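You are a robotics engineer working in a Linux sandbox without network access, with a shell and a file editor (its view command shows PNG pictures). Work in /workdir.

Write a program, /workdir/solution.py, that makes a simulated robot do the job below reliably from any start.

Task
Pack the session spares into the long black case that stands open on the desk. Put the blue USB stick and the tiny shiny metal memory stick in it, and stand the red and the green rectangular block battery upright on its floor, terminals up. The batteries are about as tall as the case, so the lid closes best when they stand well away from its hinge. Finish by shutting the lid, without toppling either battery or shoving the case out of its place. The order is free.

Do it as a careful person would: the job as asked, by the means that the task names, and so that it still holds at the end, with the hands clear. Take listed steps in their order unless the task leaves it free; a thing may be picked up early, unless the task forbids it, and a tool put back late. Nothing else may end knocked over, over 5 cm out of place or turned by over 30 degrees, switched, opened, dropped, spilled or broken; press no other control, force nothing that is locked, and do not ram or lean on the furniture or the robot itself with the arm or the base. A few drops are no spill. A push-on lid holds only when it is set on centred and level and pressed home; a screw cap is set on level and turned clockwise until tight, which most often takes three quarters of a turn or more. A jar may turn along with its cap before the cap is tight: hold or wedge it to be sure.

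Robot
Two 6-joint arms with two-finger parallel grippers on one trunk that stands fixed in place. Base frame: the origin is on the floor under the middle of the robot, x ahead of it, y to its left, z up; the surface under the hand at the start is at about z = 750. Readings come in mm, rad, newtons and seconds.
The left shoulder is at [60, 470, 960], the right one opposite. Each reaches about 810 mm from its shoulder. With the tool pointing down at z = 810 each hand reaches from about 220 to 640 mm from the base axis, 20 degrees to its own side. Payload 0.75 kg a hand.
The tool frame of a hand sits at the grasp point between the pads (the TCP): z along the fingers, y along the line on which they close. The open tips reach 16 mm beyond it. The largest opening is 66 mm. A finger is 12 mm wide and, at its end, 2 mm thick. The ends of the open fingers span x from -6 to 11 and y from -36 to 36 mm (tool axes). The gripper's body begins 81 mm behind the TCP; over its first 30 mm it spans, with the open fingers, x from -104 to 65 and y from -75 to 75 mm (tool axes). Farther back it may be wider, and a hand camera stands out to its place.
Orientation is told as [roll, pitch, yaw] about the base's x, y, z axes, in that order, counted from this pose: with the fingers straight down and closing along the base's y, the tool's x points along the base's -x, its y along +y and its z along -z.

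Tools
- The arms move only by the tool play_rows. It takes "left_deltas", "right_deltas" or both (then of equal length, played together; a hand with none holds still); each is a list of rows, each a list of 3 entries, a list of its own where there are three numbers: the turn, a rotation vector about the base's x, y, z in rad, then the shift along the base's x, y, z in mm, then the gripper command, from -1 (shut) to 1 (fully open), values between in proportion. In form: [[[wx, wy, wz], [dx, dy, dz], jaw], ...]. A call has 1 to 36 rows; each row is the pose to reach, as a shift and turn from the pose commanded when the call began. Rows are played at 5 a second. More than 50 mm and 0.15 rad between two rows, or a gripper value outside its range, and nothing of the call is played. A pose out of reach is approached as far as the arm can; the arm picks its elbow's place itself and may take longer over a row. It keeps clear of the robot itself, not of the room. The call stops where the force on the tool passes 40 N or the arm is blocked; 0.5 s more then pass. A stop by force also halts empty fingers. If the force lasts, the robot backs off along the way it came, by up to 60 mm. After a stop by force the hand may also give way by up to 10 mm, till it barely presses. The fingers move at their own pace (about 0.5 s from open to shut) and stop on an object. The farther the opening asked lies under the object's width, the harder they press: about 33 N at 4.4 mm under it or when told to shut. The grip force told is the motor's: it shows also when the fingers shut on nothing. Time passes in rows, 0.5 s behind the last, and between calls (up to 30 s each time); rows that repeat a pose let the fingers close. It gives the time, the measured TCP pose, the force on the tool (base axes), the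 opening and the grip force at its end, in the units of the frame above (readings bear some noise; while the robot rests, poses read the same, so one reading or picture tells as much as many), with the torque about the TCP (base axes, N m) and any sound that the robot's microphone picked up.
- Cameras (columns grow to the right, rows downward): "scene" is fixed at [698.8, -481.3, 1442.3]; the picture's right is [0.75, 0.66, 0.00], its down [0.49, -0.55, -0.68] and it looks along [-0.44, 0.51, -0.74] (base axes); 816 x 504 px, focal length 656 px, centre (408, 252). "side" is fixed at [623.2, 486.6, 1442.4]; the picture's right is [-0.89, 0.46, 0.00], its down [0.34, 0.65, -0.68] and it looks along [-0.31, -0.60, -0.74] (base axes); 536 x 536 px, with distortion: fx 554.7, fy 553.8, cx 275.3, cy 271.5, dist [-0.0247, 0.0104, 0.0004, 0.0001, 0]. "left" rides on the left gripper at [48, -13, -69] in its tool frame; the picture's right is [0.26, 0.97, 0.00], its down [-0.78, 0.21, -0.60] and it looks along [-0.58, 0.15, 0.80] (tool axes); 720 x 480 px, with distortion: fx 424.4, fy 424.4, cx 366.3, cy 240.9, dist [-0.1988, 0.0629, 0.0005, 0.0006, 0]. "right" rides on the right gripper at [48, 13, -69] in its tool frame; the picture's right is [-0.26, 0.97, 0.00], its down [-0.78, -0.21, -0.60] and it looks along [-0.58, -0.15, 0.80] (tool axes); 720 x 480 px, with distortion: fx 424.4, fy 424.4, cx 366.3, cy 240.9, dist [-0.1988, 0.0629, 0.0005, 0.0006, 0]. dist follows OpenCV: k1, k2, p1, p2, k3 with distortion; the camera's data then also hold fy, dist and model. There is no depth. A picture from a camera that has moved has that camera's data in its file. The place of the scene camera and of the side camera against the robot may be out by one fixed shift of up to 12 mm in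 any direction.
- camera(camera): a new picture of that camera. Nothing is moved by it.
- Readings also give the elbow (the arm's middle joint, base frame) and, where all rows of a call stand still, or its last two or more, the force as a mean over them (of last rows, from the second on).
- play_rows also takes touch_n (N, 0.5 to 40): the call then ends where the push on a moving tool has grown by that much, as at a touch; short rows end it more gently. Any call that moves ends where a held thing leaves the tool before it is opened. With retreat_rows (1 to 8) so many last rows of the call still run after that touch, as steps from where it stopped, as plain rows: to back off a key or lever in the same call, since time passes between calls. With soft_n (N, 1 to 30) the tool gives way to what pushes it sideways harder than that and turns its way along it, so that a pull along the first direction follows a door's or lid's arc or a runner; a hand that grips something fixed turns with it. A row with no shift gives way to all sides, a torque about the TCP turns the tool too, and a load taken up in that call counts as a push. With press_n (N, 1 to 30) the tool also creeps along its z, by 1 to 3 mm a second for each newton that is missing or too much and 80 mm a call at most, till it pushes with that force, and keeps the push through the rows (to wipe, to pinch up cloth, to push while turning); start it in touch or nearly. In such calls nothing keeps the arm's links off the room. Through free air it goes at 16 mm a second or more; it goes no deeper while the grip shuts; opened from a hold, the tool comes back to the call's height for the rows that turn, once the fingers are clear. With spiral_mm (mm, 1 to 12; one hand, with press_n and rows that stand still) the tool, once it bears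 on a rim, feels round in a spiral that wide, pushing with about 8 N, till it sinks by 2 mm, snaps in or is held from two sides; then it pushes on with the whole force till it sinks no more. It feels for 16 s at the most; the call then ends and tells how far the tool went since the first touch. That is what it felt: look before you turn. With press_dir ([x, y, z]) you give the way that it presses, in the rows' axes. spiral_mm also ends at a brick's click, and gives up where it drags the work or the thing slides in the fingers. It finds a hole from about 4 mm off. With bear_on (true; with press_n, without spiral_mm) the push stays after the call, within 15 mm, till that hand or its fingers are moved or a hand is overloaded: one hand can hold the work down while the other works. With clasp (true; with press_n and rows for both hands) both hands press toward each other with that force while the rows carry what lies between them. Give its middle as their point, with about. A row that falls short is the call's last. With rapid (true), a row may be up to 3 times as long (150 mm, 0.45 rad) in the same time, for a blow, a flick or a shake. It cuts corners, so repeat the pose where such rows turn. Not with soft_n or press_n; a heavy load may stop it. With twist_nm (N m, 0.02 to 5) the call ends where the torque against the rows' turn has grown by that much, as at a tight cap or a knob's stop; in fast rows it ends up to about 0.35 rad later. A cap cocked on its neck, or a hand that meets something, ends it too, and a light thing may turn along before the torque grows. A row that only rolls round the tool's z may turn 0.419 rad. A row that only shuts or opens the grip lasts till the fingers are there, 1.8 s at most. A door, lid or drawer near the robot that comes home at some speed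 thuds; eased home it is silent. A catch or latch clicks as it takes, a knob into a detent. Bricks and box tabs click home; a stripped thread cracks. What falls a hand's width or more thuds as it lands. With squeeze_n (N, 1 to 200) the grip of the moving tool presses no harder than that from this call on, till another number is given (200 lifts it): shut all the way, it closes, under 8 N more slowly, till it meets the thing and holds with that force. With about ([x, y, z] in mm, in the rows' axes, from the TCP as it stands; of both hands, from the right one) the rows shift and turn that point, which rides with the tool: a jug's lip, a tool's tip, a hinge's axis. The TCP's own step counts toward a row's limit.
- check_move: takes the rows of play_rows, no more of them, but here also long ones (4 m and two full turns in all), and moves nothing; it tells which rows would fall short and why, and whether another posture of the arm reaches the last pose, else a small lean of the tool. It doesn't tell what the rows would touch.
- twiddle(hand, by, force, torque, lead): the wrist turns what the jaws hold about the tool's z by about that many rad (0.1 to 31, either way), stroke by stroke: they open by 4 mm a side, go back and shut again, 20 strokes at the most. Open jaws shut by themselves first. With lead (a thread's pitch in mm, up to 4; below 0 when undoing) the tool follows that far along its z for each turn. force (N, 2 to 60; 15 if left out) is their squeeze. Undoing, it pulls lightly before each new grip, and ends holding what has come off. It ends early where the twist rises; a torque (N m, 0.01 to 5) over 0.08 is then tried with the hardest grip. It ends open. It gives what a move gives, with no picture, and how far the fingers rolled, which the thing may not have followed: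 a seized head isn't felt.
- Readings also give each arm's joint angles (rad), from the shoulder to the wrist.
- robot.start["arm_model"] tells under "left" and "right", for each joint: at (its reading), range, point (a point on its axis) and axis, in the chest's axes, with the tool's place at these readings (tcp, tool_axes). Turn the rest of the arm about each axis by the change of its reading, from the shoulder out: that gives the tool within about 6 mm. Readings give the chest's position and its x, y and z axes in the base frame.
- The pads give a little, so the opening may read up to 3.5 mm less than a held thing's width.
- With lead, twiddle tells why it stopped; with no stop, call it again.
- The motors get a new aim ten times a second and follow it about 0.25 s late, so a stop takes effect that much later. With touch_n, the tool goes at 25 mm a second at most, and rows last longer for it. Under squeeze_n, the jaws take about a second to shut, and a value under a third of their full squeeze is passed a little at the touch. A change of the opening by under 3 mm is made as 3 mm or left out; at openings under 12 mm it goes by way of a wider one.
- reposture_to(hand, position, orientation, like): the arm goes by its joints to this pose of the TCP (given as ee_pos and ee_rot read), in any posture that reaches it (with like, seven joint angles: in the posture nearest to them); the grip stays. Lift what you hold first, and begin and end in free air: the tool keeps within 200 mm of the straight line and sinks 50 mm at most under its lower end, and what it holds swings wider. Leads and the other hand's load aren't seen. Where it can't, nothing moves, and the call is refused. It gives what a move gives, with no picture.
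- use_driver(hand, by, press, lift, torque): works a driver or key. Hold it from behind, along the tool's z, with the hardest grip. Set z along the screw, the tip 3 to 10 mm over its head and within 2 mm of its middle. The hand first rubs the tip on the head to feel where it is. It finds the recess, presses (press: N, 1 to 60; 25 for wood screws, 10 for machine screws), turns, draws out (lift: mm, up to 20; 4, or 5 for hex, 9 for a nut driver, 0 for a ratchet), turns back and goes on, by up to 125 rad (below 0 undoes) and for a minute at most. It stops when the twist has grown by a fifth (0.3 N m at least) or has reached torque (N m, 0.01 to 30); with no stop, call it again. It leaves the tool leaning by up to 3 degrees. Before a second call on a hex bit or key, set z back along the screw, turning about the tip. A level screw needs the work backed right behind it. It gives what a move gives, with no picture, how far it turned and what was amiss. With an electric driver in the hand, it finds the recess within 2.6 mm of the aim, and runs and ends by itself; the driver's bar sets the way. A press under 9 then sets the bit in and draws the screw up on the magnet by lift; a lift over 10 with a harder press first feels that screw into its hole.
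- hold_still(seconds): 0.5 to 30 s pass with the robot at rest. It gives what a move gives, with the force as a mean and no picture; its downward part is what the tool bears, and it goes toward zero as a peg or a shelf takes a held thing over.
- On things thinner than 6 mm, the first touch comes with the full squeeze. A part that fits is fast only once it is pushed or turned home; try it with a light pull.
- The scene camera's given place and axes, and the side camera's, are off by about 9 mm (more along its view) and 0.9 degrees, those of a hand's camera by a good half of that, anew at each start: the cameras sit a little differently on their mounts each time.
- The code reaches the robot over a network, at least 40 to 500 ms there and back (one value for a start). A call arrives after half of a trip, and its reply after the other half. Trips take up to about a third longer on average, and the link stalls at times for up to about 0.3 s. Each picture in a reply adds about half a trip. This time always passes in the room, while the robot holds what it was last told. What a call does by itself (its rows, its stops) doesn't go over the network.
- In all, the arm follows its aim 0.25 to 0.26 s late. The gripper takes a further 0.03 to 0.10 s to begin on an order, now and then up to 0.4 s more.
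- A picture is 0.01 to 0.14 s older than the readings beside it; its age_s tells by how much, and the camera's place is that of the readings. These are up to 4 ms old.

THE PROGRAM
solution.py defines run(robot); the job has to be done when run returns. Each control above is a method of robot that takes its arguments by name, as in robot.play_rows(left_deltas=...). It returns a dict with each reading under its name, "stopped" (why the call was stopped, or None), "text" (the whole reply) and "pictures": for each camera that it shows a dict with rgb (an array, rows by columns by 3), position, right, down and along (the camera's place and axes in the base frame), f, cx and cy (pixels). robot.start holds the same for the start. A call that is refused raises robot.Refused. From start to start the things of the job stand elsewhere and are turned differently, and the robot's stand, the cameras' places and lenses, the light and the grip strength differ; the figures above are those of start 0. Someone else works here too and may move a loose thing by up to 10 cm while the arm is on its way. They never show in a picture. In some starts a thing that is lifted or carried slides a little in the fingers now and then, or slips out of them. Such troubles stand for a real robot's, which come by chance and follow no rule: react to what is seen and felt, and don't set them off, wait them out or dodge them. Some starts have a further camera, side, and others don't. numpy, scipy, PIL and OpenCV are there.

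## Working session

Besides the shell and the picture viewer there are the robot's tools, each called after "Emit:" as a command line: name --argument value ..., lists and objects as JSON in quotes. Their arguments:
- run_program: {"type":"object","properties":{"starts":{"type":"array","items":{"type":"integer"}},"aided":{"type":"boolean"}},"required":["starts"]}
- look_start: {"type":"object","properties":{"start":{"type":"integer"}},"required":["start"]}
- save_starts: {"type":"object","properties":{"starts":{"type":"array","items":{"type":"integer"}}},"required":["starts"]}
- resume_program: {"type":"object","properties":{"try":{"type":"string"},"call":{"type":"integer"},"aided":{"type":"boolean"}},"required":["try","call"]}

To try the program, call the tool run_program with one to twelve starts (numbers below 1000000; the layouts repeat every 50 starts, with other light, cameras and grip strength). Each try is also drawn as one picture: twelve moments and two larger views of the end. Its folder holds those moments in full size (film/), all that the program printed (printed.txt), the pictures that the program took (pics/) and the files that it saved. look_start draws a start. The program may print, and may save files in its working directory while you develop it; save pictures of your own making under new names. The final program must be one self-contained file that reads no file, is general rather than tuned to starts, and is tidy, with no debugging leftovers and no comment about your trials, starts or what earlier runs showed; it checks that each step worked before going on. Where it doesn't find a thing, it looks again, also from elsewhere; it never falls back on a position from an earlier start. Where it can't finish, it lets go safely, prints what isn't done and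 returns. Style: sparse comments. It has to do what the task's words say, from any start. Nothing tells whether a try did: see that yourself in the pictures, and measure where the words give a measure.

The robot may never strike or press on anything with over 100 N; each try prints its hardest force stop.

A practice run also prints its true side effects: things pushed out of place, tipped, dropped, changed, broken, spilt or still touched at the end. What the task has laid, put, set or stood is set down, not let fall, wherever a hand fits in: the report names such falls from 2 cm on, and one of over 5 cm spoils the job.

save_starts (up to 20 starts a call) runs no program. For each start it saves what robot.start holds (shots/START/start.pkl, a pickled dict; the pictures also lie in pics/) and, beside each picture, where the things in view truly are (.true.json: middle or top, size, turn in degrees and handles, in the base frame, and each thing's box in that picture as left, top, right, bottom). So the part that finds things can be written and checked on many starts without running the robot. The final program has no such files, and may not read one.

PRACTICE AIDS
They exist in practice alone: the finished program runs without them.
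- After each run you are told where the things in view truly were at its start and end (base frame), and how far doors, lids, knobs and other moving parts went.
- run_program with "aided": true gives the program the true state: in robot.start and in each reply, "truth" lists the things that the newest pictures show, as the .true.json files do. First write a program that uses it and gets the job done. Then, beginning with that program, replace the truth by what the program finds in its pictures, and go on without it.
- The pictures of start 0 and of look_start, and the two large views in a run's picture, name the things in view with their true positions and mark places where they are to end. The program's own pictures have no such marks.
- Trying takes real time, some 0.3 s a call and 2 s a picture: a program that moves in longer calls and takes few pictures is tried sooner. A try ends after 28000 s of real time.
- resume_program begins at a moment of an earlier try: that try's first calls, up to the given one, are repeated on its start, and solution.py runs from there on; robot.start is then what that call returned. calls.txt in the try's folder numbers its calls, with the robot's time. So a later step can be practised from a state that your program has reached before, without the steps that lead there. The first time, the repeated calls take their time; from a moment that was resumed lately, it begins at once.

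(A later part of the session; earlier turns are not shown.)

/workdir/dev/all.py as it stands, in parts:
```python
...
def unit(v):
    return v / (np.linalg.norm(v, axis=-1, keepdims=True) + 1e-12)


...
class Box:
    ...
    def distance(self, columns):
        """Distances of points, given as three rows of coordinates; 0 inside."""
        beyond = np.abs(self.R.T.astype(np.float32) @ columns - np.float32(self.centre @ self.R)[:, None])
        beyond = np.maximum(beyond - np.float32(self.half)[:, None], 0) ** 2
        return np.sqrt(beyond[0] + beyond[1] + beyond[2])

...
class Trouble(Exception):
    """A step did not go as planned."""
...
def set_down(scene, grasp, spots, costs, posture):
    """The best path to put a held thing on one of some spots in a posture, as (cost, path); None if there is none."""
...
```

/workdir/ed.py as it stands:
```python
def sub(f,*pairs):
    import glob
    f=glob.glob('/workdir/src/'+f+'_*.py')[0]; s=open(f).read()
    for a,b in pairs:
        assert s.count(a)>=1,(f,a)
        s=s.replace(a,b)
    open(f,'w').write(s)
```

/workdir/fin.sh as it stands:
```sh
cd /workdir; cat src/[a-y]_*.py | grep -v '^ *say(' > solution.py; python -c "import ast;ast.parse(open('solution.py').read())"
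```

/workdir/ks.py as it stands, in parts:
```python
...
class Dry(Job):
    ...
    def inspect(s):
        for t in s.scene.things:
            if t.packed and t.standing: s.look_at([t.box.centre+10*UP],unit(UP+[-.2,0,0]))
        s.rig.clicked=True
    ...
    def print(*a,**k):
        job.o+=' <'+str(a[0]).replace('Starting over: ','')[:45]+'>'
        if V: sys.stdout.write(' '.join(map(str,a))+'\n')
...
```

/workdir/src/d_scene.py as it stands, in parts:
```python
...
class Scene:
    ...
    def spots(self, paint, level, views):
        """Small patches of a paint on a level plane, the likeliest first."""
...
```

View /workdir/dev/m.png

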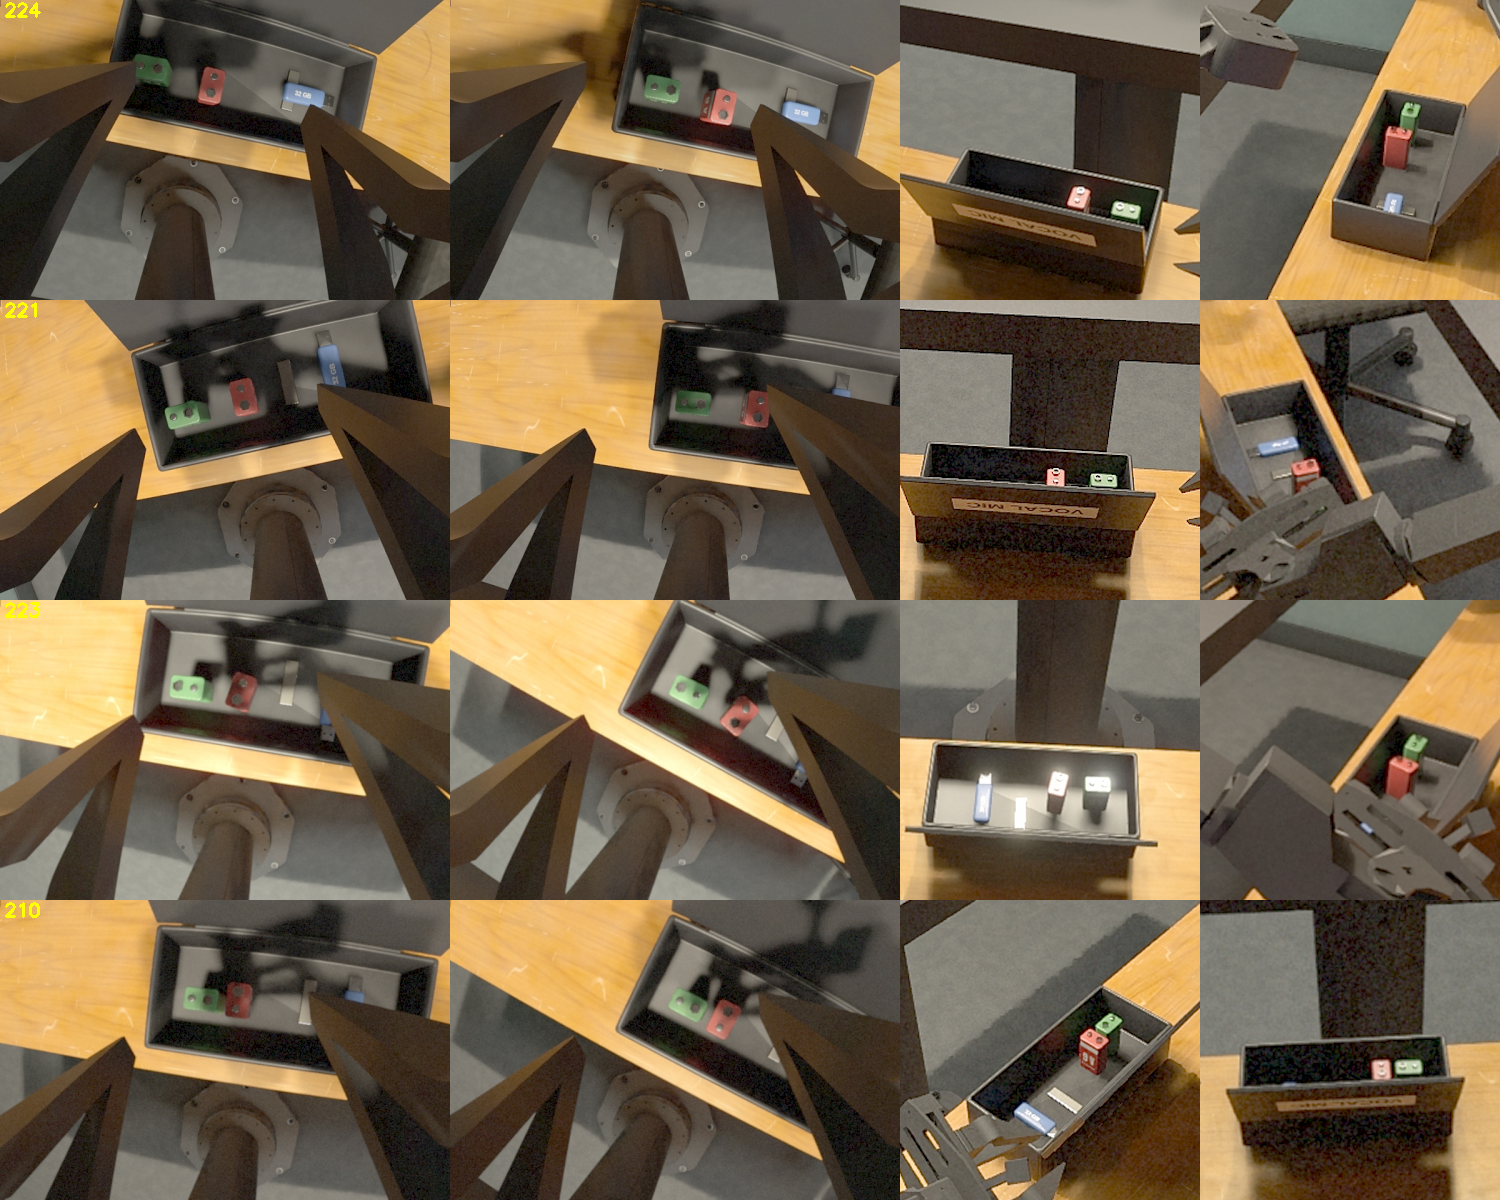

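```bash
cd /workdir && cp -r src src_bak38 && cat ed.py && PYTHONPATH=/workdir python - <<'E'
from ed import sub
import inspect
print(inspect.signature(sub))
E
cat ks.py | head -90
```

```text
def sub(f,*pairs):
    import glob
    f=glob.glob('/workdir/src/'+f+'_*.py')[0]; s=open(f).read()
    for a,b in pairs:
        assert s.count(a)>=1,(f,a)
        s=s.replace(a,b)
    open(f,'w').write(s)
(f, *pairs)
"""kinematic dry run of the job on truth layouts: ks.py mode layouts"""
exec(open('dv.py').read())
import copy,traceback
np.set_printoptions(precision=0,suppress=True,linewidth=200,sign=' ')
mode=sys.argv[1]; V=len(sys.argv)>3
def say(*a):
    if V: print('   ',*a)
class FakeRig(Rig):
    def __init__(s,real):
        s.arms=real.arms; s.fixed=[]; s.q={a.name:s.rest(a) for a in s.arms.values()}; s.g={n:66 for n in HANDS}; s.reading={n+'_contact_force':0 for n in HANDS}; s.rows=0; s.job=None
        for a in s.arms.values(): a.opening=66
    def joints(s,arm): return s.q[arm.name]
    def gap(s,arm): return s.g[arm.name]
    def push(s,arm): return 9
    def move(s,paths,step=25,touching=False,**k):
        for a,p in paths.items():
            p=np.atleast_2d(p); assert np.isfinite(p).all(),'nan path'
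            s.rows+=len(resample(a,np.vstack([s.q[a.name],p]),step,.11))+3; s.q[a.name]=p[-1]
            if a.opening: s.g[a.name]=a.opening
    def settle(s,*a): pass
    def grip(s,arm,o,rows=3): arm.opening=o; s.g[arm.name]=o or s.width
class Dry(Job):
    def __init__(s,sc):
        s.rig=sc.rig=FakeRig(sc.rig); s.scene=sc; s.arms=list(s.rig.arms.values()); s.grasp=s.lid_holder=None; s.shut=False; s.o=''
    def look(s,*n): return []
    def explore(s):
        s.rig.move({a:s.rig.rest(a) for a in s.arms})
    def check_case(s): pass
    def confirm(s,th,*a): return th.box
    def find_terminals(s,th):
        for box in (th.box,th.box.flipped()):
            if not vantage(s.scene,box.centre+box.R[:,2]*box.half[2],unit(box.R[:,2]+.4*UP)): s.o+='(blind)'
        th.doubtful=False
    def inspect(s):
        for t in s.scene.things:
            if t.packed and t.standing: s.look_at([t.box.centre+10*UP],unit(UP+[-.2,0,0]))
        s.rig.clicked=True
    def pick(s,g,t):
        s.rig.width=g.width; _p=s.plan
        def plan(*a):
            r=_p(*a)
            if r: s.rig.width=r[1].width
            return r
        s.plan=plan
        try: Job.pick(s,g,t)
        finally: del s.plan
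        g=s.grasp; R,p=g.arm.chain(g.path[-1])[:2]
        s.o+='|%s%s%s%s%.1f t%2.0f h%2.0f'%(g.thing.name[4],g.arm.name[0],'L' if s.lid_holder else ' ','!' if s.scene.caution<1 else ' ',g.cost,np.degrees(np.arccos(-R[2,2])),(p+R@[4,0,16])[2]-750)
    def put(s,t):
        th=s.grasp.thing; Job.put(s,t); s.o+=' %3.0f,%3.0f%s'%(*s.scene.case.local(th.box.centre)[:2],'~' if th.toppled() else '')
def free_spot(sc,th,rng,near,rad):
    for _ in range(999):
        a=rng.uniform(0,6.3); c=near+rad*np.sqrt(rng.uniform(.1,1))*np.array([np.cos(a),np.sin(a),0]); b=Box(c,th.size,th.box.R)
        P=np.float32(b.surface(5).T); loc=sc.case.local(c)
        if -66<loc[0]<180 and min(x.distance(P).min() for x in [sc.case.body()]+[t.box for t in sc.things if t is not th])>15 and sc.clutter_distance(P).min()>15: return b
a=sys.argv[2]
for l in (range(*map(int,a.split(':'))) if ':' in a else map(int,a.split(','))):
    sc=true_scene(l); t0=time.time(); rng=np.random.default_rng(l); o=''
    if mode=='moved':
        for th in sc.things: th.box=free_spot(sc,th,rng,th.box.centre,100)
    if mode in('lying','lyingin','stickin'):
        for th,c in zip(sc.things[2:],([0,-55,759.5],[6,-10,757.5])): th.box=Box(sc.case.point(c),th.size,yawed(np.pi/2)); th.packed=True
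        for th in sc.things[:1]:
            R=yawed(rng.uniform(0,6.3))@th.postures[1]; c=th.box.centre*[1,1,0]+[0,0,759]
            if mode=='lyingin': c=sc.case.point([rng.uniform(-15,15),rng.uniform(40,70),764])
            th.box=Box(c,th.size,R)
    if mode!='plain': o=' '.join('%.0f,%.0f'%tuple(sc.case.local(t.box.centre)[:2]) for t in sc.things if not t.packed)
    sc.battery_side=1; job=Dry(sc)
    def print(*a,**k):
        job.o+=' <'+str(a[0]).replace('Starting over: ','')[:45]+'>'
        if V: sys.stdout.write(' '.join(map(str,a))+'\n')
    if V: say=lambda *a:sys.stdout.write('   '+' '.join(map(str,a))+'\n')
    try: job.work()
    except Exception: job.o+=traceback.format_exc()
    sys.stdout.write('%2d %s %s %.0fs %.0fs\n'%(l,o,job.o,job.rig.rows/5,time.time()-t0)); sys.stdout.flush()
```

```bash
cd /workdir && nproc && export OMP_NUM_THREADS=1 OPENBLAS_NUM_THREADS=1 && (for r in 0:10 10:20 20:30 30:40; do python ks.py plain $r > dev/ks_old_$r.txt 2>&1 & done; wait) && PYTHONPATH=/workdir python - <<'E'
from ed import sub
sub('e',("""    costs[(back[:, 2] < 0.5) | (R[:, 2, 2] > -0.4)""","""    # a stick that is let go at a slant needs free floor to lie down on
    lengthwise = unit(R @ load.R[:, 0] * [1, 1, 0]) * load.half[0]
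    laid = (spots[spot] + np.multiply.outer(np.linspace(-1, 1, 7), lengthwise)).reshape(-1, 3).T
    for other in scene.things:
        if other.packed and not thing.standing:
            costs += 3 * (other.box.distance(laid).reshape(7, -1).min(0) < load.half[1] + 3)
    costs[(back[:, 2] < 0.5) | (R[:, 2, 2] > -0.4)"""))
sub('f',("""        landing = set_down(scene, grasp, *target)
        if not landing:
            raise Trouble(f"there is no room for {thing.name}")
""","""        for scene.caution in (scene.caution, 0.6 * scene.caution):
            if landing := set_down(scene, grasp, *target):
                break
        else:
            raise Trouble(f"there is no room for {thing.name}")
"""))
E
(for r in 0:10 10:20 20:30 30:40; do python ks.py plain $r > dev/ks_new_$r.txt 2>&1 & done; wait); cat dev/ks_old_*.txt | sed 's/ [0-9]*s$//' > dev/o.txt; cat dev/ks_new_*.txt | sed 's/ [0-9]*s$//' > dev/n.txt; diff dev/o.txt dev/n.txt | cut -c1-190; wc -l dev/n.txt; grep -c '<' dev/n.txt
```

```text
2
Still running in the background as job /tmp/bash_jobs.1000/b3ad07d9739c (pid 12316).
```

```bash
cat /tmp/bash_jobs.1000/b3ad07d9739c/stdout /tmp/bash_jobs.1000/b3ad07d9739c/stderr; cd /workdir; head -3 dev/n.txt; cat dv.py | head -20
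```

```text
2
1c1
<  0  |mr  0.1 t12 h 1   6,-50|Ur  1.3 t13 h 4  -0,-30|rl  1.2 t12 h18 -14, 30|gl  0.3 t 0 h18 -10, 80 140s
---
>  0  |mr  0.1 t12 h 1   6,-50|Ur  1.3 t13 h 4  -0,-20|rl  1.2 t12 h18 -14, 30|gl  0.3 t 0 h18 -10, 80 141s
4c4
<  3  |mr  0.1 t12 h 1   6,-50|Ur  0.8 t13 h 4  -0,-60|rl  0.2 t 6 h18 -14, 30|gl  1.3 t15 h18  -6, 80 152s
---
>  3  |mr  0.1 t12 h 1   6,-50|Ur  0.1 t12 h 2  -0,-20|rl  0.2 t 6 h18 -14, 30|gl  1.3 t15 h18  -6, 80 152s
12c12
< 11  |mr  1.0 t30 h 2   6,-40|Ur  0.1 t12 h 2  -0,-60|rl  1.6 t12 h18 -14, 30|glL 3.3 t36 h30 -10, 70 181s
---
> 11  |mr  1.0 t30 h 2   6,-40|Ur  0.9 t12 h 2   0, -0|rl  1.6 t12 h18 -14, 40|glL 3.3 t36 h30 -10, 70 177s
19c19
< 18  |mr  0.5 t30 h 2   6,-60|UrL 2.3 t36 h 6   0,-40|rl  0.2 t12 h18 -14, 30|gl  0.3 t 6 h18 -10, 80 181s
---
> 18  |mr  0.5 t30 h 2   6,-60|UrL 2.3 t36 h 6   0,-30|rl  0.2 t12 h18 -14, 30|gl  0.3 t 6 h18 -10, 80 181s
25c25
< 24  |mr  0.1 t12 h 1   6,-50|Ur  0.8 t13 h 4   0,-60|rl  0.2 t 6 h18 -14, 30|gl  2.3 t24 h29 -10, 70 145s
---
> 24  |mr  0.1 t12 h 1   6,-50|Ur  0.8 t 8 h 3  -0,-70|rl  0.2 t 6 h18 -14, 30|gl  2.3 t24 h29 -10, 70 148s
30c30
< 29  |mr  0.1 t12 h 1   6,-50|Ur  1.4 t31 h 5  -0,-70|rl  0.2 t12 h18 -14, 30|gl  3.8 t30 h29 -14, 70 148s
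---
> 29  |mr  0.1 t12 h 1   6,-50|Ur  1.2 t36 h 4   0,-30|rl  0.2 t12 h18 -14, 30|gl  3.8 t30 h29 -14, 70 142s
36c36
< 35  |mr  0.2 t12 h 1   6,-50|Ur  0.1 t12 h 2  -6,-60|rl  0.2 t12 h18 -14, 30|gl  3.5 t30 h29  -6, 70 142s
---
> 35  |mr  0.2 t12 h 1   6,-50|Ur  0.0 t 6 h 1   6,-30|rl  0.2 t12 h18 -14, 30|gl  3.5 t30 h29  -6, 70 143s
40 dev/n.txt
0
 0  |mr  0.1 t12 h 1   6,-50|Ur  1.3 t13 h 4  -0,-20|rl  1.2 t12 h18 -14, 30|gl  0.3 t 0 h18 -10, 80 141s
 1  |Ur  0.0 t 0 h 1  -0,-60|mr  0.9 t12 h 1   6,-30|rl  0.2 t12 h18 -14, 30|glL 2.7 t30 h29 -14, 70 170s
 2  |Ur  0.0 t 6 h 2  -0,-50|mr  0.4 t 6 h 0  -0,-10|rl  1.2 t15 h18 -10, 30|gl  4.5 t36 h30  -6, 70 204s
import glob,pickle,time,json,sys,os
src=''.join(open(f).read() for f in sorted(glob.glob('/workdir/src/[a-y]_*.py')))
open('/workdir/dev/all.py','w').write(src)
exec(compile(src,'/workdir/dev/all.py','exec'))
np.set_printoptions(precision=2,suppress=True,linewidth=200)
def load_log(run):
    L=[]
    with open(f'/workdir/runs/{run}/log2.pkl','rb') as f:
        while 1:
            try: n,kw,r=pickle.load(f)
            except EOFError: break
            if r.get('pictures'): r['pictures']={c:dict(p,rgb=cv2.imdecode(p['rgb'],1)) for c,p in r['pictures'].items()}
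            L.append((n,kw,r))
    return L
class End(BaseException): pass
class Replay:
    class Refused(Exception): pass
    def __init__(s,run,stop=None): s.L=load_log(run); s.start=s.L[0][2]; s.n=0; s.stop=stop
    def __getattr__(s,name):
        if name.startswith('_'): raise AttributeError(name)
```

```bash
cd /workdir && sh fin.sh && awk 'length>120' solution.py; cp solution.py final_v4.py
```

```text
(no output)
```

Emit:
run_program --starts '[232,233,234,235,236,237,238,239,253,261,271,274]'

```text
start 232: the program ran to its end; ended at 257 s after 118 calls; force stops 0; side effects: none; picture: runs/039_start232/film.png
truly, at the start (base frame, mm): usb stick middle [526.0, -270.0, 754.0], turned 97.0 degrees; microphone case inside top [480.0, 0.0, 755.0], turned -90.0 degrees; memory stick middle [624.0, -172.0, 752.0], turned 74.0 degrees; block battery middle [419.0, 152.0, 774.0], turned 4.0 degrees; block battery middle [550.0, 241.0, 774.0], turned 20.0 degrees; microphone case lid middle [555.0, 0.0, 848.0], turned to 115.0 degrees (shut 0.0, open 115.0); microphone case middle [480.0, 0.0, 776.0], turned -90.0 degrees
truly, at the end (base frame, mm): microphone case lid middle [479.0, -1.0, 806.0], turned to 1.1 degrees (shut 0.0, open 115.0); microfibre cloth middle [571.0, -549.0, 753.0], its own corners [[405.0, -379.0, 753.0], [403.0, -703.0, 754.0], [726.0, -711.0, 753.0], [728.0, -388.0, 755.0]], 100% lying open; cassette middle [705.0, 290.0, 755.0], turned -96.0 degrees
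truly, parts that move: microphone case lid turns from 0 (shut) to 115 (open) degrees: 115 at the start, 1.1 to 115 on the way, 1.1 at the end

start 233: the program ran to its end; ended at 257 s after 114 calls; force stops 0; side effects: none; picture: runs/039_start233/film.png
truly, at the start (base frame, mm): usb stick middle [506.0, -340.0, 754.0], turned -168.0 degrees; microphone case inside top [480.0, 0.0, 755.0], turned -90.0 degrees; memory stick middle [554.0, -256.0, 752.0], turned 96.0 degrees; block battery middle [482.0, 182.0, 774.0], turned 150.0 degrees; block battery middle [584.0, 180.0, 774.0], turned 21.0 degrees; microphone case lid middle [555.0, 0.0, 848.0], turned to 115.0 degrees (shut 0.0, open 115.0); microphone case middle [480.0, 0.0, 776.0], turned -90.0 degrees
truly, at the end (base frame, mm): microphone case lid middle [478.0, -2.0, 806.0], turned to 1.3 degrees (shut 0.0, open 115.0); microfibre cloth middle [570.0, -549.0, 753.0], its own corners [[405.0, -380.0, 753.0], [403.0, -703.0, 754.0], [726.0, -711.0, 753.0], [728.0, -388.0, 755.0]], 100% lying open
truly, parts that move: microphone case lid turns from 0 (shut) to 115 (open) degrees: 115 at the start, 1.1 to 115 on the way, 1.3 at the end

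start 234: the program ran to its end; ended at 275 s after 122 calls; force stops 0; side effects: none; picture: runs/039_start234/film.png
truly, at the start (base frame, mm): usb stick middle [431.0, -256.0, 754.0], turned -94.0 degrees; microphone case inside top [430.0, 0.0, 755.0], turned -90.0 degrees; memory stick middle [485.0, -229.0, 752.0], turned -108.0 degrees; block battery middle [462.0, 181.0, 774.0], turned 111.0 degrees; block battery middle [573.0, 191.0, 774.0], turned -26.0 degrees; microphone case lid middle [505.0, 0.0, 848.0], turned to 115.0 degrees (shut 0.0, open 115.0); microphone case middle [430.0, 0.0, 776.0], turned -90.0 degrees; percussion shaker middle [665.0, 185.0, 805.0], turned -90.0 degrees
truly, at the end (base frame, mm): microphone case lid middle [428.0, -3.0, 806.0], turned to 1.1 degrees (shut 0.0, open 115.0); microfibre cloth middle [520.0, -549.0, 753.0], its own corners [[355.0, -380.0, 753.0], [353.0, -703.0, 754.0], [676.0, -711.0, 753.0], [678.0, -388.0, 755.0]], 100% lying open; cassette middle [655.0, 290.0, 755.0], turned -96.0 degrees; cassette middle [670.0, 420.0, 755.0], turned -86.0 degrees; percussion shaker middle [665.0, 185.0, 805.0], turned -90.0 degrees; mug middle [675.0, 570.0, 797.0], turned 50.0 degrees; microphone case middle [430.0, -3.0, 776.0], turned -90.0 degrees
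truly, parts that move: microphone case lid turns from 0 (shut) to 115 (open) degrees: 115 at the start, 1 to 115 on the way, 1.1 at the end

start 235: the program ran to its end; ended at 265 s after 115 calls; force stops 0; side effects: none; picture: runs/039_start235/film.png
truly, at the start (base frame, mm): usb stick middle [496.0, -198.0, 754.0], turned -66.0 degrees; microphone case inside top [480.0, 0.0, 755.0], turned -90.0 degrees; memory stick middle [519.0, -327.0, 752.0], turned -123.0 degrees; block battery middle [496.0, 160.0, 774.0], turned -87.0 degrees; block battery middle [566.0, 149.0, 774.0], turned 45.0 degrees; microphone case lid middle [555.0, 0.0, 848.0], turned to 115.0 degrees (shut 0.0, open 115.0); microphone case middle [480.0, 0.0, 776.0], turned -90.0 degrees
truly, at the end (base frame, mm): microphone case lid middle [477.0, -5.0, 806.0], turned to 1.3 degrees (shut 0.0, open 115.0); microfibre cloth middle [570.0, -549.0, 753.0], its own corners [[405.0, -380.0, 753.0], [403.0, -703.0, 754.0], [726.0, -711.0, 753.0], [728.0, -388.0, 755.0]], 100% lying open; cassette middle [705.0, 290.0, 755.0], turned -96.0 degrees
truly, parts that move: microphone case lid turns from 0 (shut) to 115 (open) degrees: 115 at the start, 1.2 to 115 on the way, 1.3 at the end

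start 236: the program ran to its end; ended at 298 s after 137 calls; force stops 0; side effects: none; picture: runs/039_start236/film.png
truly, at the start (base frame, mm): usb stick middle [505.0, -171.0, 754.0], turned 101.0 degrees; microphone case inside top [380.0, 0.0, 755.0], turned -90.0 degrees; memory stick middle [476.0, -258.0, 752.0], turned -51.0 degrees; block battery middle [421.0, 157.0, 774.0], turned 61.0 degrees; block battery middle [502.0, 100.0, 774.0], turned 90.0 degrees; microphone case lid middle [455.0, 0.0, 848.0], turned to 115.0 degrees (shut 0.0, open 115.0); microphone case middle [380.0, 0.0, 776.0], turned -90.0 degrees; percussion shaker middle [615.0, 185.0, 805.0], turned -90.0 degrees; cassette middle [605.0, 290.0, 755.0], turned -96.0 degrees; touch stylus middle [590.0, 50.0, 754.0], turned -85.0 degrees; screen cleaning pad middle [685.0, 70.0, 764.0], turned -98.0 degrees; rechargeable battery middle [700.0, 239.0, 761.0], turned 0.0 degrees; rechargeable battery middle [700.0, 269.0, 761.0], turned 0.0 degrees; battery tray middle [700.0, 270.0, 758.0], turned -90.0 degrees; cassette middle [620.0, 420.0, 755.0], turned -86.0 degrees; rechargeable battery middle [700.0, 301.0, 761.0], turned 0.0 degrees
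truly, at the end (base frame, mm): microphone case lid middle [379.0, 1.0, 806.0], turned to 1.1 degrees (shut 0.0, open 115.0); microfibre cloth middle [471.0, -549.0, 753.0], its own corners [[305.0, -379.0, 753.0], [303.0, -703.0, 754.0], [626.0, -711.0, 753.0], [628.0, -388.0, 755.0]], 100% lying open; cassette middle [605.0, 290.0, 755.0], turned -96.0 degrees; percussion shaker middle [615.0, 185.0, 805.0], turned -90.0 degrees; mug middle [625.0, 570.0, 797.0], turned 50.0 degrees; microphone case middle [381.0, 1.0, 776.0], turned -90.0 degrees; rechargeable battery middle [700.0, 301.0, 761.0], turned 0.0 degrees; tape play key middle [722.0, 420.0, 795.0], slid to -0.0 (shut 0.0, open 4.0); green patch lead middle [699.0, -266.0, 771.0]; headphone lead middle [724.0, -352.0, 786.0]; rechargeable battery middle [700.0, 269.0, 761.0], turned 0.0 degrees; battery tray middle [700.0, 270.0, 758.0], turned -90.0 degrees
truly, parts that move: microphone case lid turns from 0 (shut) to 115 (open) degrees: 115 at the start, 1 to 115 on the way, 1.1 at the end; tape stop key slides from 0 (shut) to 4 (open) mm: -0 at the start, -0 to -0 on the way, -0 at the end; tape rewind key slides from 0 (shut) to 4 (open) mm: -0 at the start, -0 to -0 on the way, -0 at the end; lead test button slides from 0 (shut) to 2 (open) mm: -0 at the start, -0 to -0 on the way, -0 at the end; headphone level knob turns from 0 (shut) to 270 (open) degrees: 0 at the start, 0 to 0 on the way, 0 at the end; tape play key slides from 0 (shut) to 4 (open) mm: -0 at the start, -0 to -0 on the way, -0 at the end

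start 237: the program ran to its end; ended at 262 s after 114 calls; force stops 0; side effects: none; picture: runs/039_start237/film.png
truly, at the start (base frame, mm): usb stick middle [458.0, -278.0, 754.0], turned -130.0 degrees; microphone case inside top [430.0, 0.0, 755.0], turned -90.0 degrees; memory stick middle [521.0, -255.0, 752.0], turned 76.0 degrees; block battery middle [383.0, 212.0, 774.0], turned -2.0 degrees; block battery middle [533.0, 222.0, 774.0], turned -132.0 degrees; microphone case lid middle [505.0, 0.0, 848.0], turned to 115.0 degrees (shut 0.0, open 115.0); microphone case middle [430.0, 0.0, 776.0], turned -90.0 degrees; percussion shaker middle [665.0, 185.0, 805.0], turned -90.0 degrees; touch stylus middle [640.0, 49.0, 754.0], turned -85.0 degrees
truly, at the end (base frame, mm): microphone case lid middle [428.0, -1.0, 806.0], turned to 1.1 degrees (shut 0.0, open 115.0); microfibre cloth middle [520.0, -549.0, 753.0], its own corners [[355.0, -380.0, 753.0], [353.0, -703.0, 754.0], [676.0, -711.0, 753.0], [678.0, -388.0, 755.0]], 100% lying open; cassette middle [655.0, 290.0, 755.0], turned -96.0 degrees; cassette middle [670.0, 420.0, 755.0], turned -86.0 degrees; percussion shaker middle [665.0, 185.0, 805.0], turned -90.0 degrees; mug middle [675.0, 570.0, 797.0], turned 50.0 degrees; microphone case middle [430.0, -1.0, 776.0], turned -90.0 degrees
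truly, parts that move: microphone case lid turns from 0 (shut) to 115 (open) degrees: 115 at the start, 1.1 to 115 on the way, 1.1 at the end

start 238: the program ran to its end; ended at 312 s after 132 calls; force stops 0; side effects: none; picture: runs/039_start238/film.png
truly, at the start (base frame, mm): usb stick middle [487.0, -222.0, 754.0], turned 146.0 degrees; microphone case inside top [480.0, 0.0, 755.0], turned -90.0 degrees; memory stick middle [602.0, -123.0, 752.0], turned -86.0 degrees; block battery middle [507.0, 238.0, 774.0], turned 151.0 degrees; block battery middle [551.0, 140.0, 774.0], turned 3.0 degrees; microphone case lid middle [555.0, 0.0, 848.0], turned to 115.0 degrees (shut 0.0, open 115.0); microphone case middle [480.0, 0.0, 776.0], turned -90.0 degrees
truly, at the end (base frame, mm): microphone case lid middle [478.0, -2.0, 806.0], turned to 1.4 degrees (shut 0.0, open 115.0); microfibre cloth middle [570.0, -549.0, 753.0], its own corners [[405.0, -380.0, 753.0], [403.0, -703.0, 754.0], [726.0, -711.0, 753.0], [728.0, -388.0, 755.0]], 100% lying open
truly, parts that move: microphone case lid turns from 0 (shut) to 115 (open) degrees: 115 at the start, 1.3 to 115 on the way, 1.4 at the end; lead test button slides from 0 (shut) to 2 (open) mm: -0 at the start, -0 to -0 on the way, -0 at the end

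start 239: the program ran to its end; ended at 308 s after 124 calls; force stops 0; side effects: none; picture: runs/039_start239/film.png
truly, at the start (base frame, mm): usb stick middle [500.0, -316.0, 754.0], turned 60.0 degrees; microphone case inside top [430.0, 0.0, 755.0], turned -90.0 degrees; memory stick middle [456.0, -157.0, 752.0], turned -9.0 degrees; block battery middle [466.0, 160.0, 774.0], turned 61.0 degrees; block battery middle [488.0, 217.0, 774.0], turned -171.0 degrees; microphone case lid middle [505.0, 0.0, 848.0], turned to 115.0 degrees (shut 0.0, open 115.0); microphone case middle [430.0, 0.0, 776.0], turned -90.0 degrees; percussion shaker middle [665.0, 185.0, 805.0], turned -90.0 degrees; touch stylus middle [640.0, 49.0, 754.0], turned -85.0 degrees
truly, at the end (base frame, mm): microphone case lid middle [428.0, -1.0, 806.0], turned to 1.1 degrees (shut 0.0, open 115.0); microfibre cloth middle [520.0, -549.0, 753.0], its own corners [[355.0, -380.0, 753.0], [353.0, -703.0, 754.0], [676.0, -711.0, 753.0], [678.0, -388.0, 755.0]], 100% lying open; cassette middle [655.0, 290.0, 755.0], turned -96.0 degrees; cassette middle [670.0, 420.0, 755.0], turned -86.0 degrees; percussion shaker middle [665.0, 185.0, 805.0], turned -90.0 degrees; mug middle [675.0, 570.0, 797.0], turned 50.0 degrees; microphone case middle [430.0, -1.0, 776.0], turned -90.0 degrees
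truly, parts that move: microphone case lid turns from 0 (shut) to 115 (open) degrees: 115 at the start, 1 to 115 on the way, 1.1 at the end

start 253: the program ran to its end; ended at 276 s after 124 calls; force stops 0; side effects: none; picture: runs/039_start253/film.png
truly, at the start (base frame, mm): usb stick middle [473.0, -170.0, 754.0], turned 60.0 degrees; microphone case inside top [430.0, 0.0, 755.0], turned -90.0 degrees; memory stick middle [460.0, -312.0, 752.0], turned -115.0 degrees; block battery middle [372.0, 228.0, 774.0], turned 94.0 degrees; block battery middle [565.0, 188.0, 774.0], turned 3.0 degrees; microphone case lid middle [505.0, 0.0, 848.0], turned to 115.0 degrees (shut 0.0, open 115.0); microphone case middle [430.0, 0.0, 776.0], turned -90.0 degrees; touch stylus middle [640.0, 49.0, 754.0], turned -85.0 degrees
truly, at the end (base frame, mm): microphone case lid middle [429.0, 1.0, 806.0], turned to 1.1 degrees (shut 0.0, open 115.0); microfibre cloth middle [520.0, -549.0, 753.0], its own corners [[355.0, -380.0, 753.0], [353.0, -703.0, 754.0], [676.0, -711.0, 753.0], [678.0, -388.0, 755.0]], 100% lying open; cassette middle [655.0, 290.0, 755.0], turned -96.0 degrees; cassette middle [670.0, 420.0, 755.0], turned -86.0 degrees; mug middle [675.0, 570.0, 797.0], turned 50.0 degrees; percussion shaker middle [665.0, 185.0, 805.0], turned -90.0 degrees; microphone case middle [431.0, 1.0, 776.0], turned -90.0 degrees
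truly, parts that move: microphone case lid turns from 0 (shut) to 115 (open) degrees: 115 at the start, 1 to 115 on the way, 1.1 at the end

start 261: the program ran to its end; ended at 326 s after 125 calls; force stops 0; side effects: none; picture: runs/039_start261/film.png
truly, at the start (base frame, mm): usb stick middle [574.0, -227.0, 754.0], turned -159.0 degrees; microphone case inside top [430.0, 0.0, 755.0], turned -90.0 degrees; memory stick middle [408.0, -135.0, 752.0], turned 18.0 degrees; block battery middle [462.0, 145.0, 774.0], turned -151.0 degrees; block battery middle [585.0, 99.0, 774.0], turned -76.0 degrees; microphone case lid middle [505.0, 0.0, 848.0], turned to 115.0 degrees (shut 0.0, open 115.0); microphone case middle [430.0, 0.0, 776.0], turned -90.0 degrees
truly, at the end (base frame, mm): microphone case lid middle [430.0, 0.0, 806.0], turned to 1.1 degrees (shut 0.0, open 115.0); microfibre cloth middle [520.0, -549.0, 753.0], its own corners [[355.0, -380.0, 753.0], [353.0, -703.0, 754.0], [676.0, -711.0, 753.0], [678.0, -388.0, 755.0]], 100% lying open; cassette middle [655.0, 290.0, 755.0], turned -96.0 degrees; cassette middle [670.0, 420.0, 755.0], turned -86.0 degrees; mug middle [675.0, 570.0, 797.0], turned 50.0 degrees; percussion shaker middle [665.0, 185.0, 805.0], turned -90.0 degrees; microphone case middle [432.0, 0.0, 776.0], turned -90.0 degrees
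truly, parts that move: microphone case lid turns from 0 (shut) to 115 (open) degrees: 115 at the start, 1 to 115 on the way, 1.1 at the end

start 271: the program ran to its end; ended at 258 s after 115 calls; force stops 0; side effects: none; picture: runs/039_start271/film.png
truly, at the start (base frame, mm): usb stick middle [417.0, -333.0, 754.0], turned -159.0 degrees; microphone case inside top [430.0, -50.0, 755.0], turned -90.0 degrees; memory stick middle [568.0, -289.0, 752.0], turned -114.0 degrees; block battery middle [444.0, 169.0, 774.0], turned -137.0 degrees; block battery middle [576.0, 125.0, 774.0], turned -83.0 degrees; microphone case lid middle [505.0, -50.0, 848.0], turned to 115.0 degrees (shut 0.0, open 115.0); microphone case middle [430.0, -50.0, 776.0], turned -90.0 degrees; percussion shaker middle [665.0, 135.0, 805.0], turned -90.0 degrees; touch stylus middle [640.0, 0.0, 754.0], turned -85.0 degrees; cassette middle [655.0, 240.0, 755.0], turned -96.0 degrees; yellow patch lead middle [730.0, -214.0, 769.0]; red patch lead middle [738.0, -137.0, 769.0]
truly, at the end (base frame, mm): microphone case lid middle [429.0, -49.0, 806.0], turned to 1.2 degrees (shut 0.0, open 115.0); microfibre cloth middle [521.0, -599.0, 753.0], its own corners [[355.0, -429.0, 753.0], [353.0, -753.0, 754.0], [676.0, -761.0, 753.0], [678.0, -438.0, 755.0]], 100% lying open; microphone case middle [431.0, -49.0, 776.0], turned -90.0 degrees; cassette middle [670.0, 370.0, 755.0], turned -86.0 degrees; mug middle [675.0, 520.0, 797.0], turned 50.0 degrees; cassette middle [655.0, 240.0, 755.0], turned -96.0 degrees
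truly, parts that move: microphone case lid turns from 0 (shut) to 115 (open) degrees: 115 at the start, 1.1 to 115 on the way, 1.2 at the end

start 274: the program ran to its end; ended at 298 s after 117 calls; force stops 0; side effects: none; picture: runs/039_start274/film.png
truly, at the start (base frame, mm): usb stick middle [543.0, -199.0, 754.0], turned 0.0 degrees; microphone case inside top [430.0, 0.0, 755.0], turned -90.0 degrees; memory stick middle [376.0, -227.0, 752.0], turned 96.0 degrees; block battery middle [379.0, 212.0, 774.0], turned -114.0 degrees; block battery middle [529.0, 162.0, 774.0], turned -56.0 degrees; microphone case lid middle [505.0, 0.0, 848.0], turned to 115.0 degrees (shut 0.0, open 115.0); microphone case middle [430.0, 0.0, 776.0], turned -90.0 degrees
truly, at the end (base frame, mm): microphone case lid middle [428.0, 0.0, 806.0], turned to 1.1 degrees (shut 0.0, open 115.0); microfibre cloth middle [520.0, -549.0, 753.0], its own corners [[355.0, -380.0, 753.0], [353.0, -703.0, 754.0], [676.0, -711.0, 753.0], [678.0, -388.0, 755.0]], 100% lying open; cassette middle [655.0, 290.0, 755.0], turned -96.0 degrees; cassette middle [670.0, 420.0, 755.0], turned -86.0 degrees; mug middle [675.0, 570.0, 797.0], turned 50.0 degrees; percussion shaker middle [665.0, 185.0, 805.0], turned -90.0 degrees; microphone case middle [430.0, 0.0, 776.0], turned -90.0 degrees
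truly, parts that move: microphone case lid turns from 0 (shut) to 115 (open) degrees: 115 at the start, 1 to 115 on the way, 1.1 at the end
```

```bash
cd /workdir && python chk.py 039
```

```text
(no output)
```

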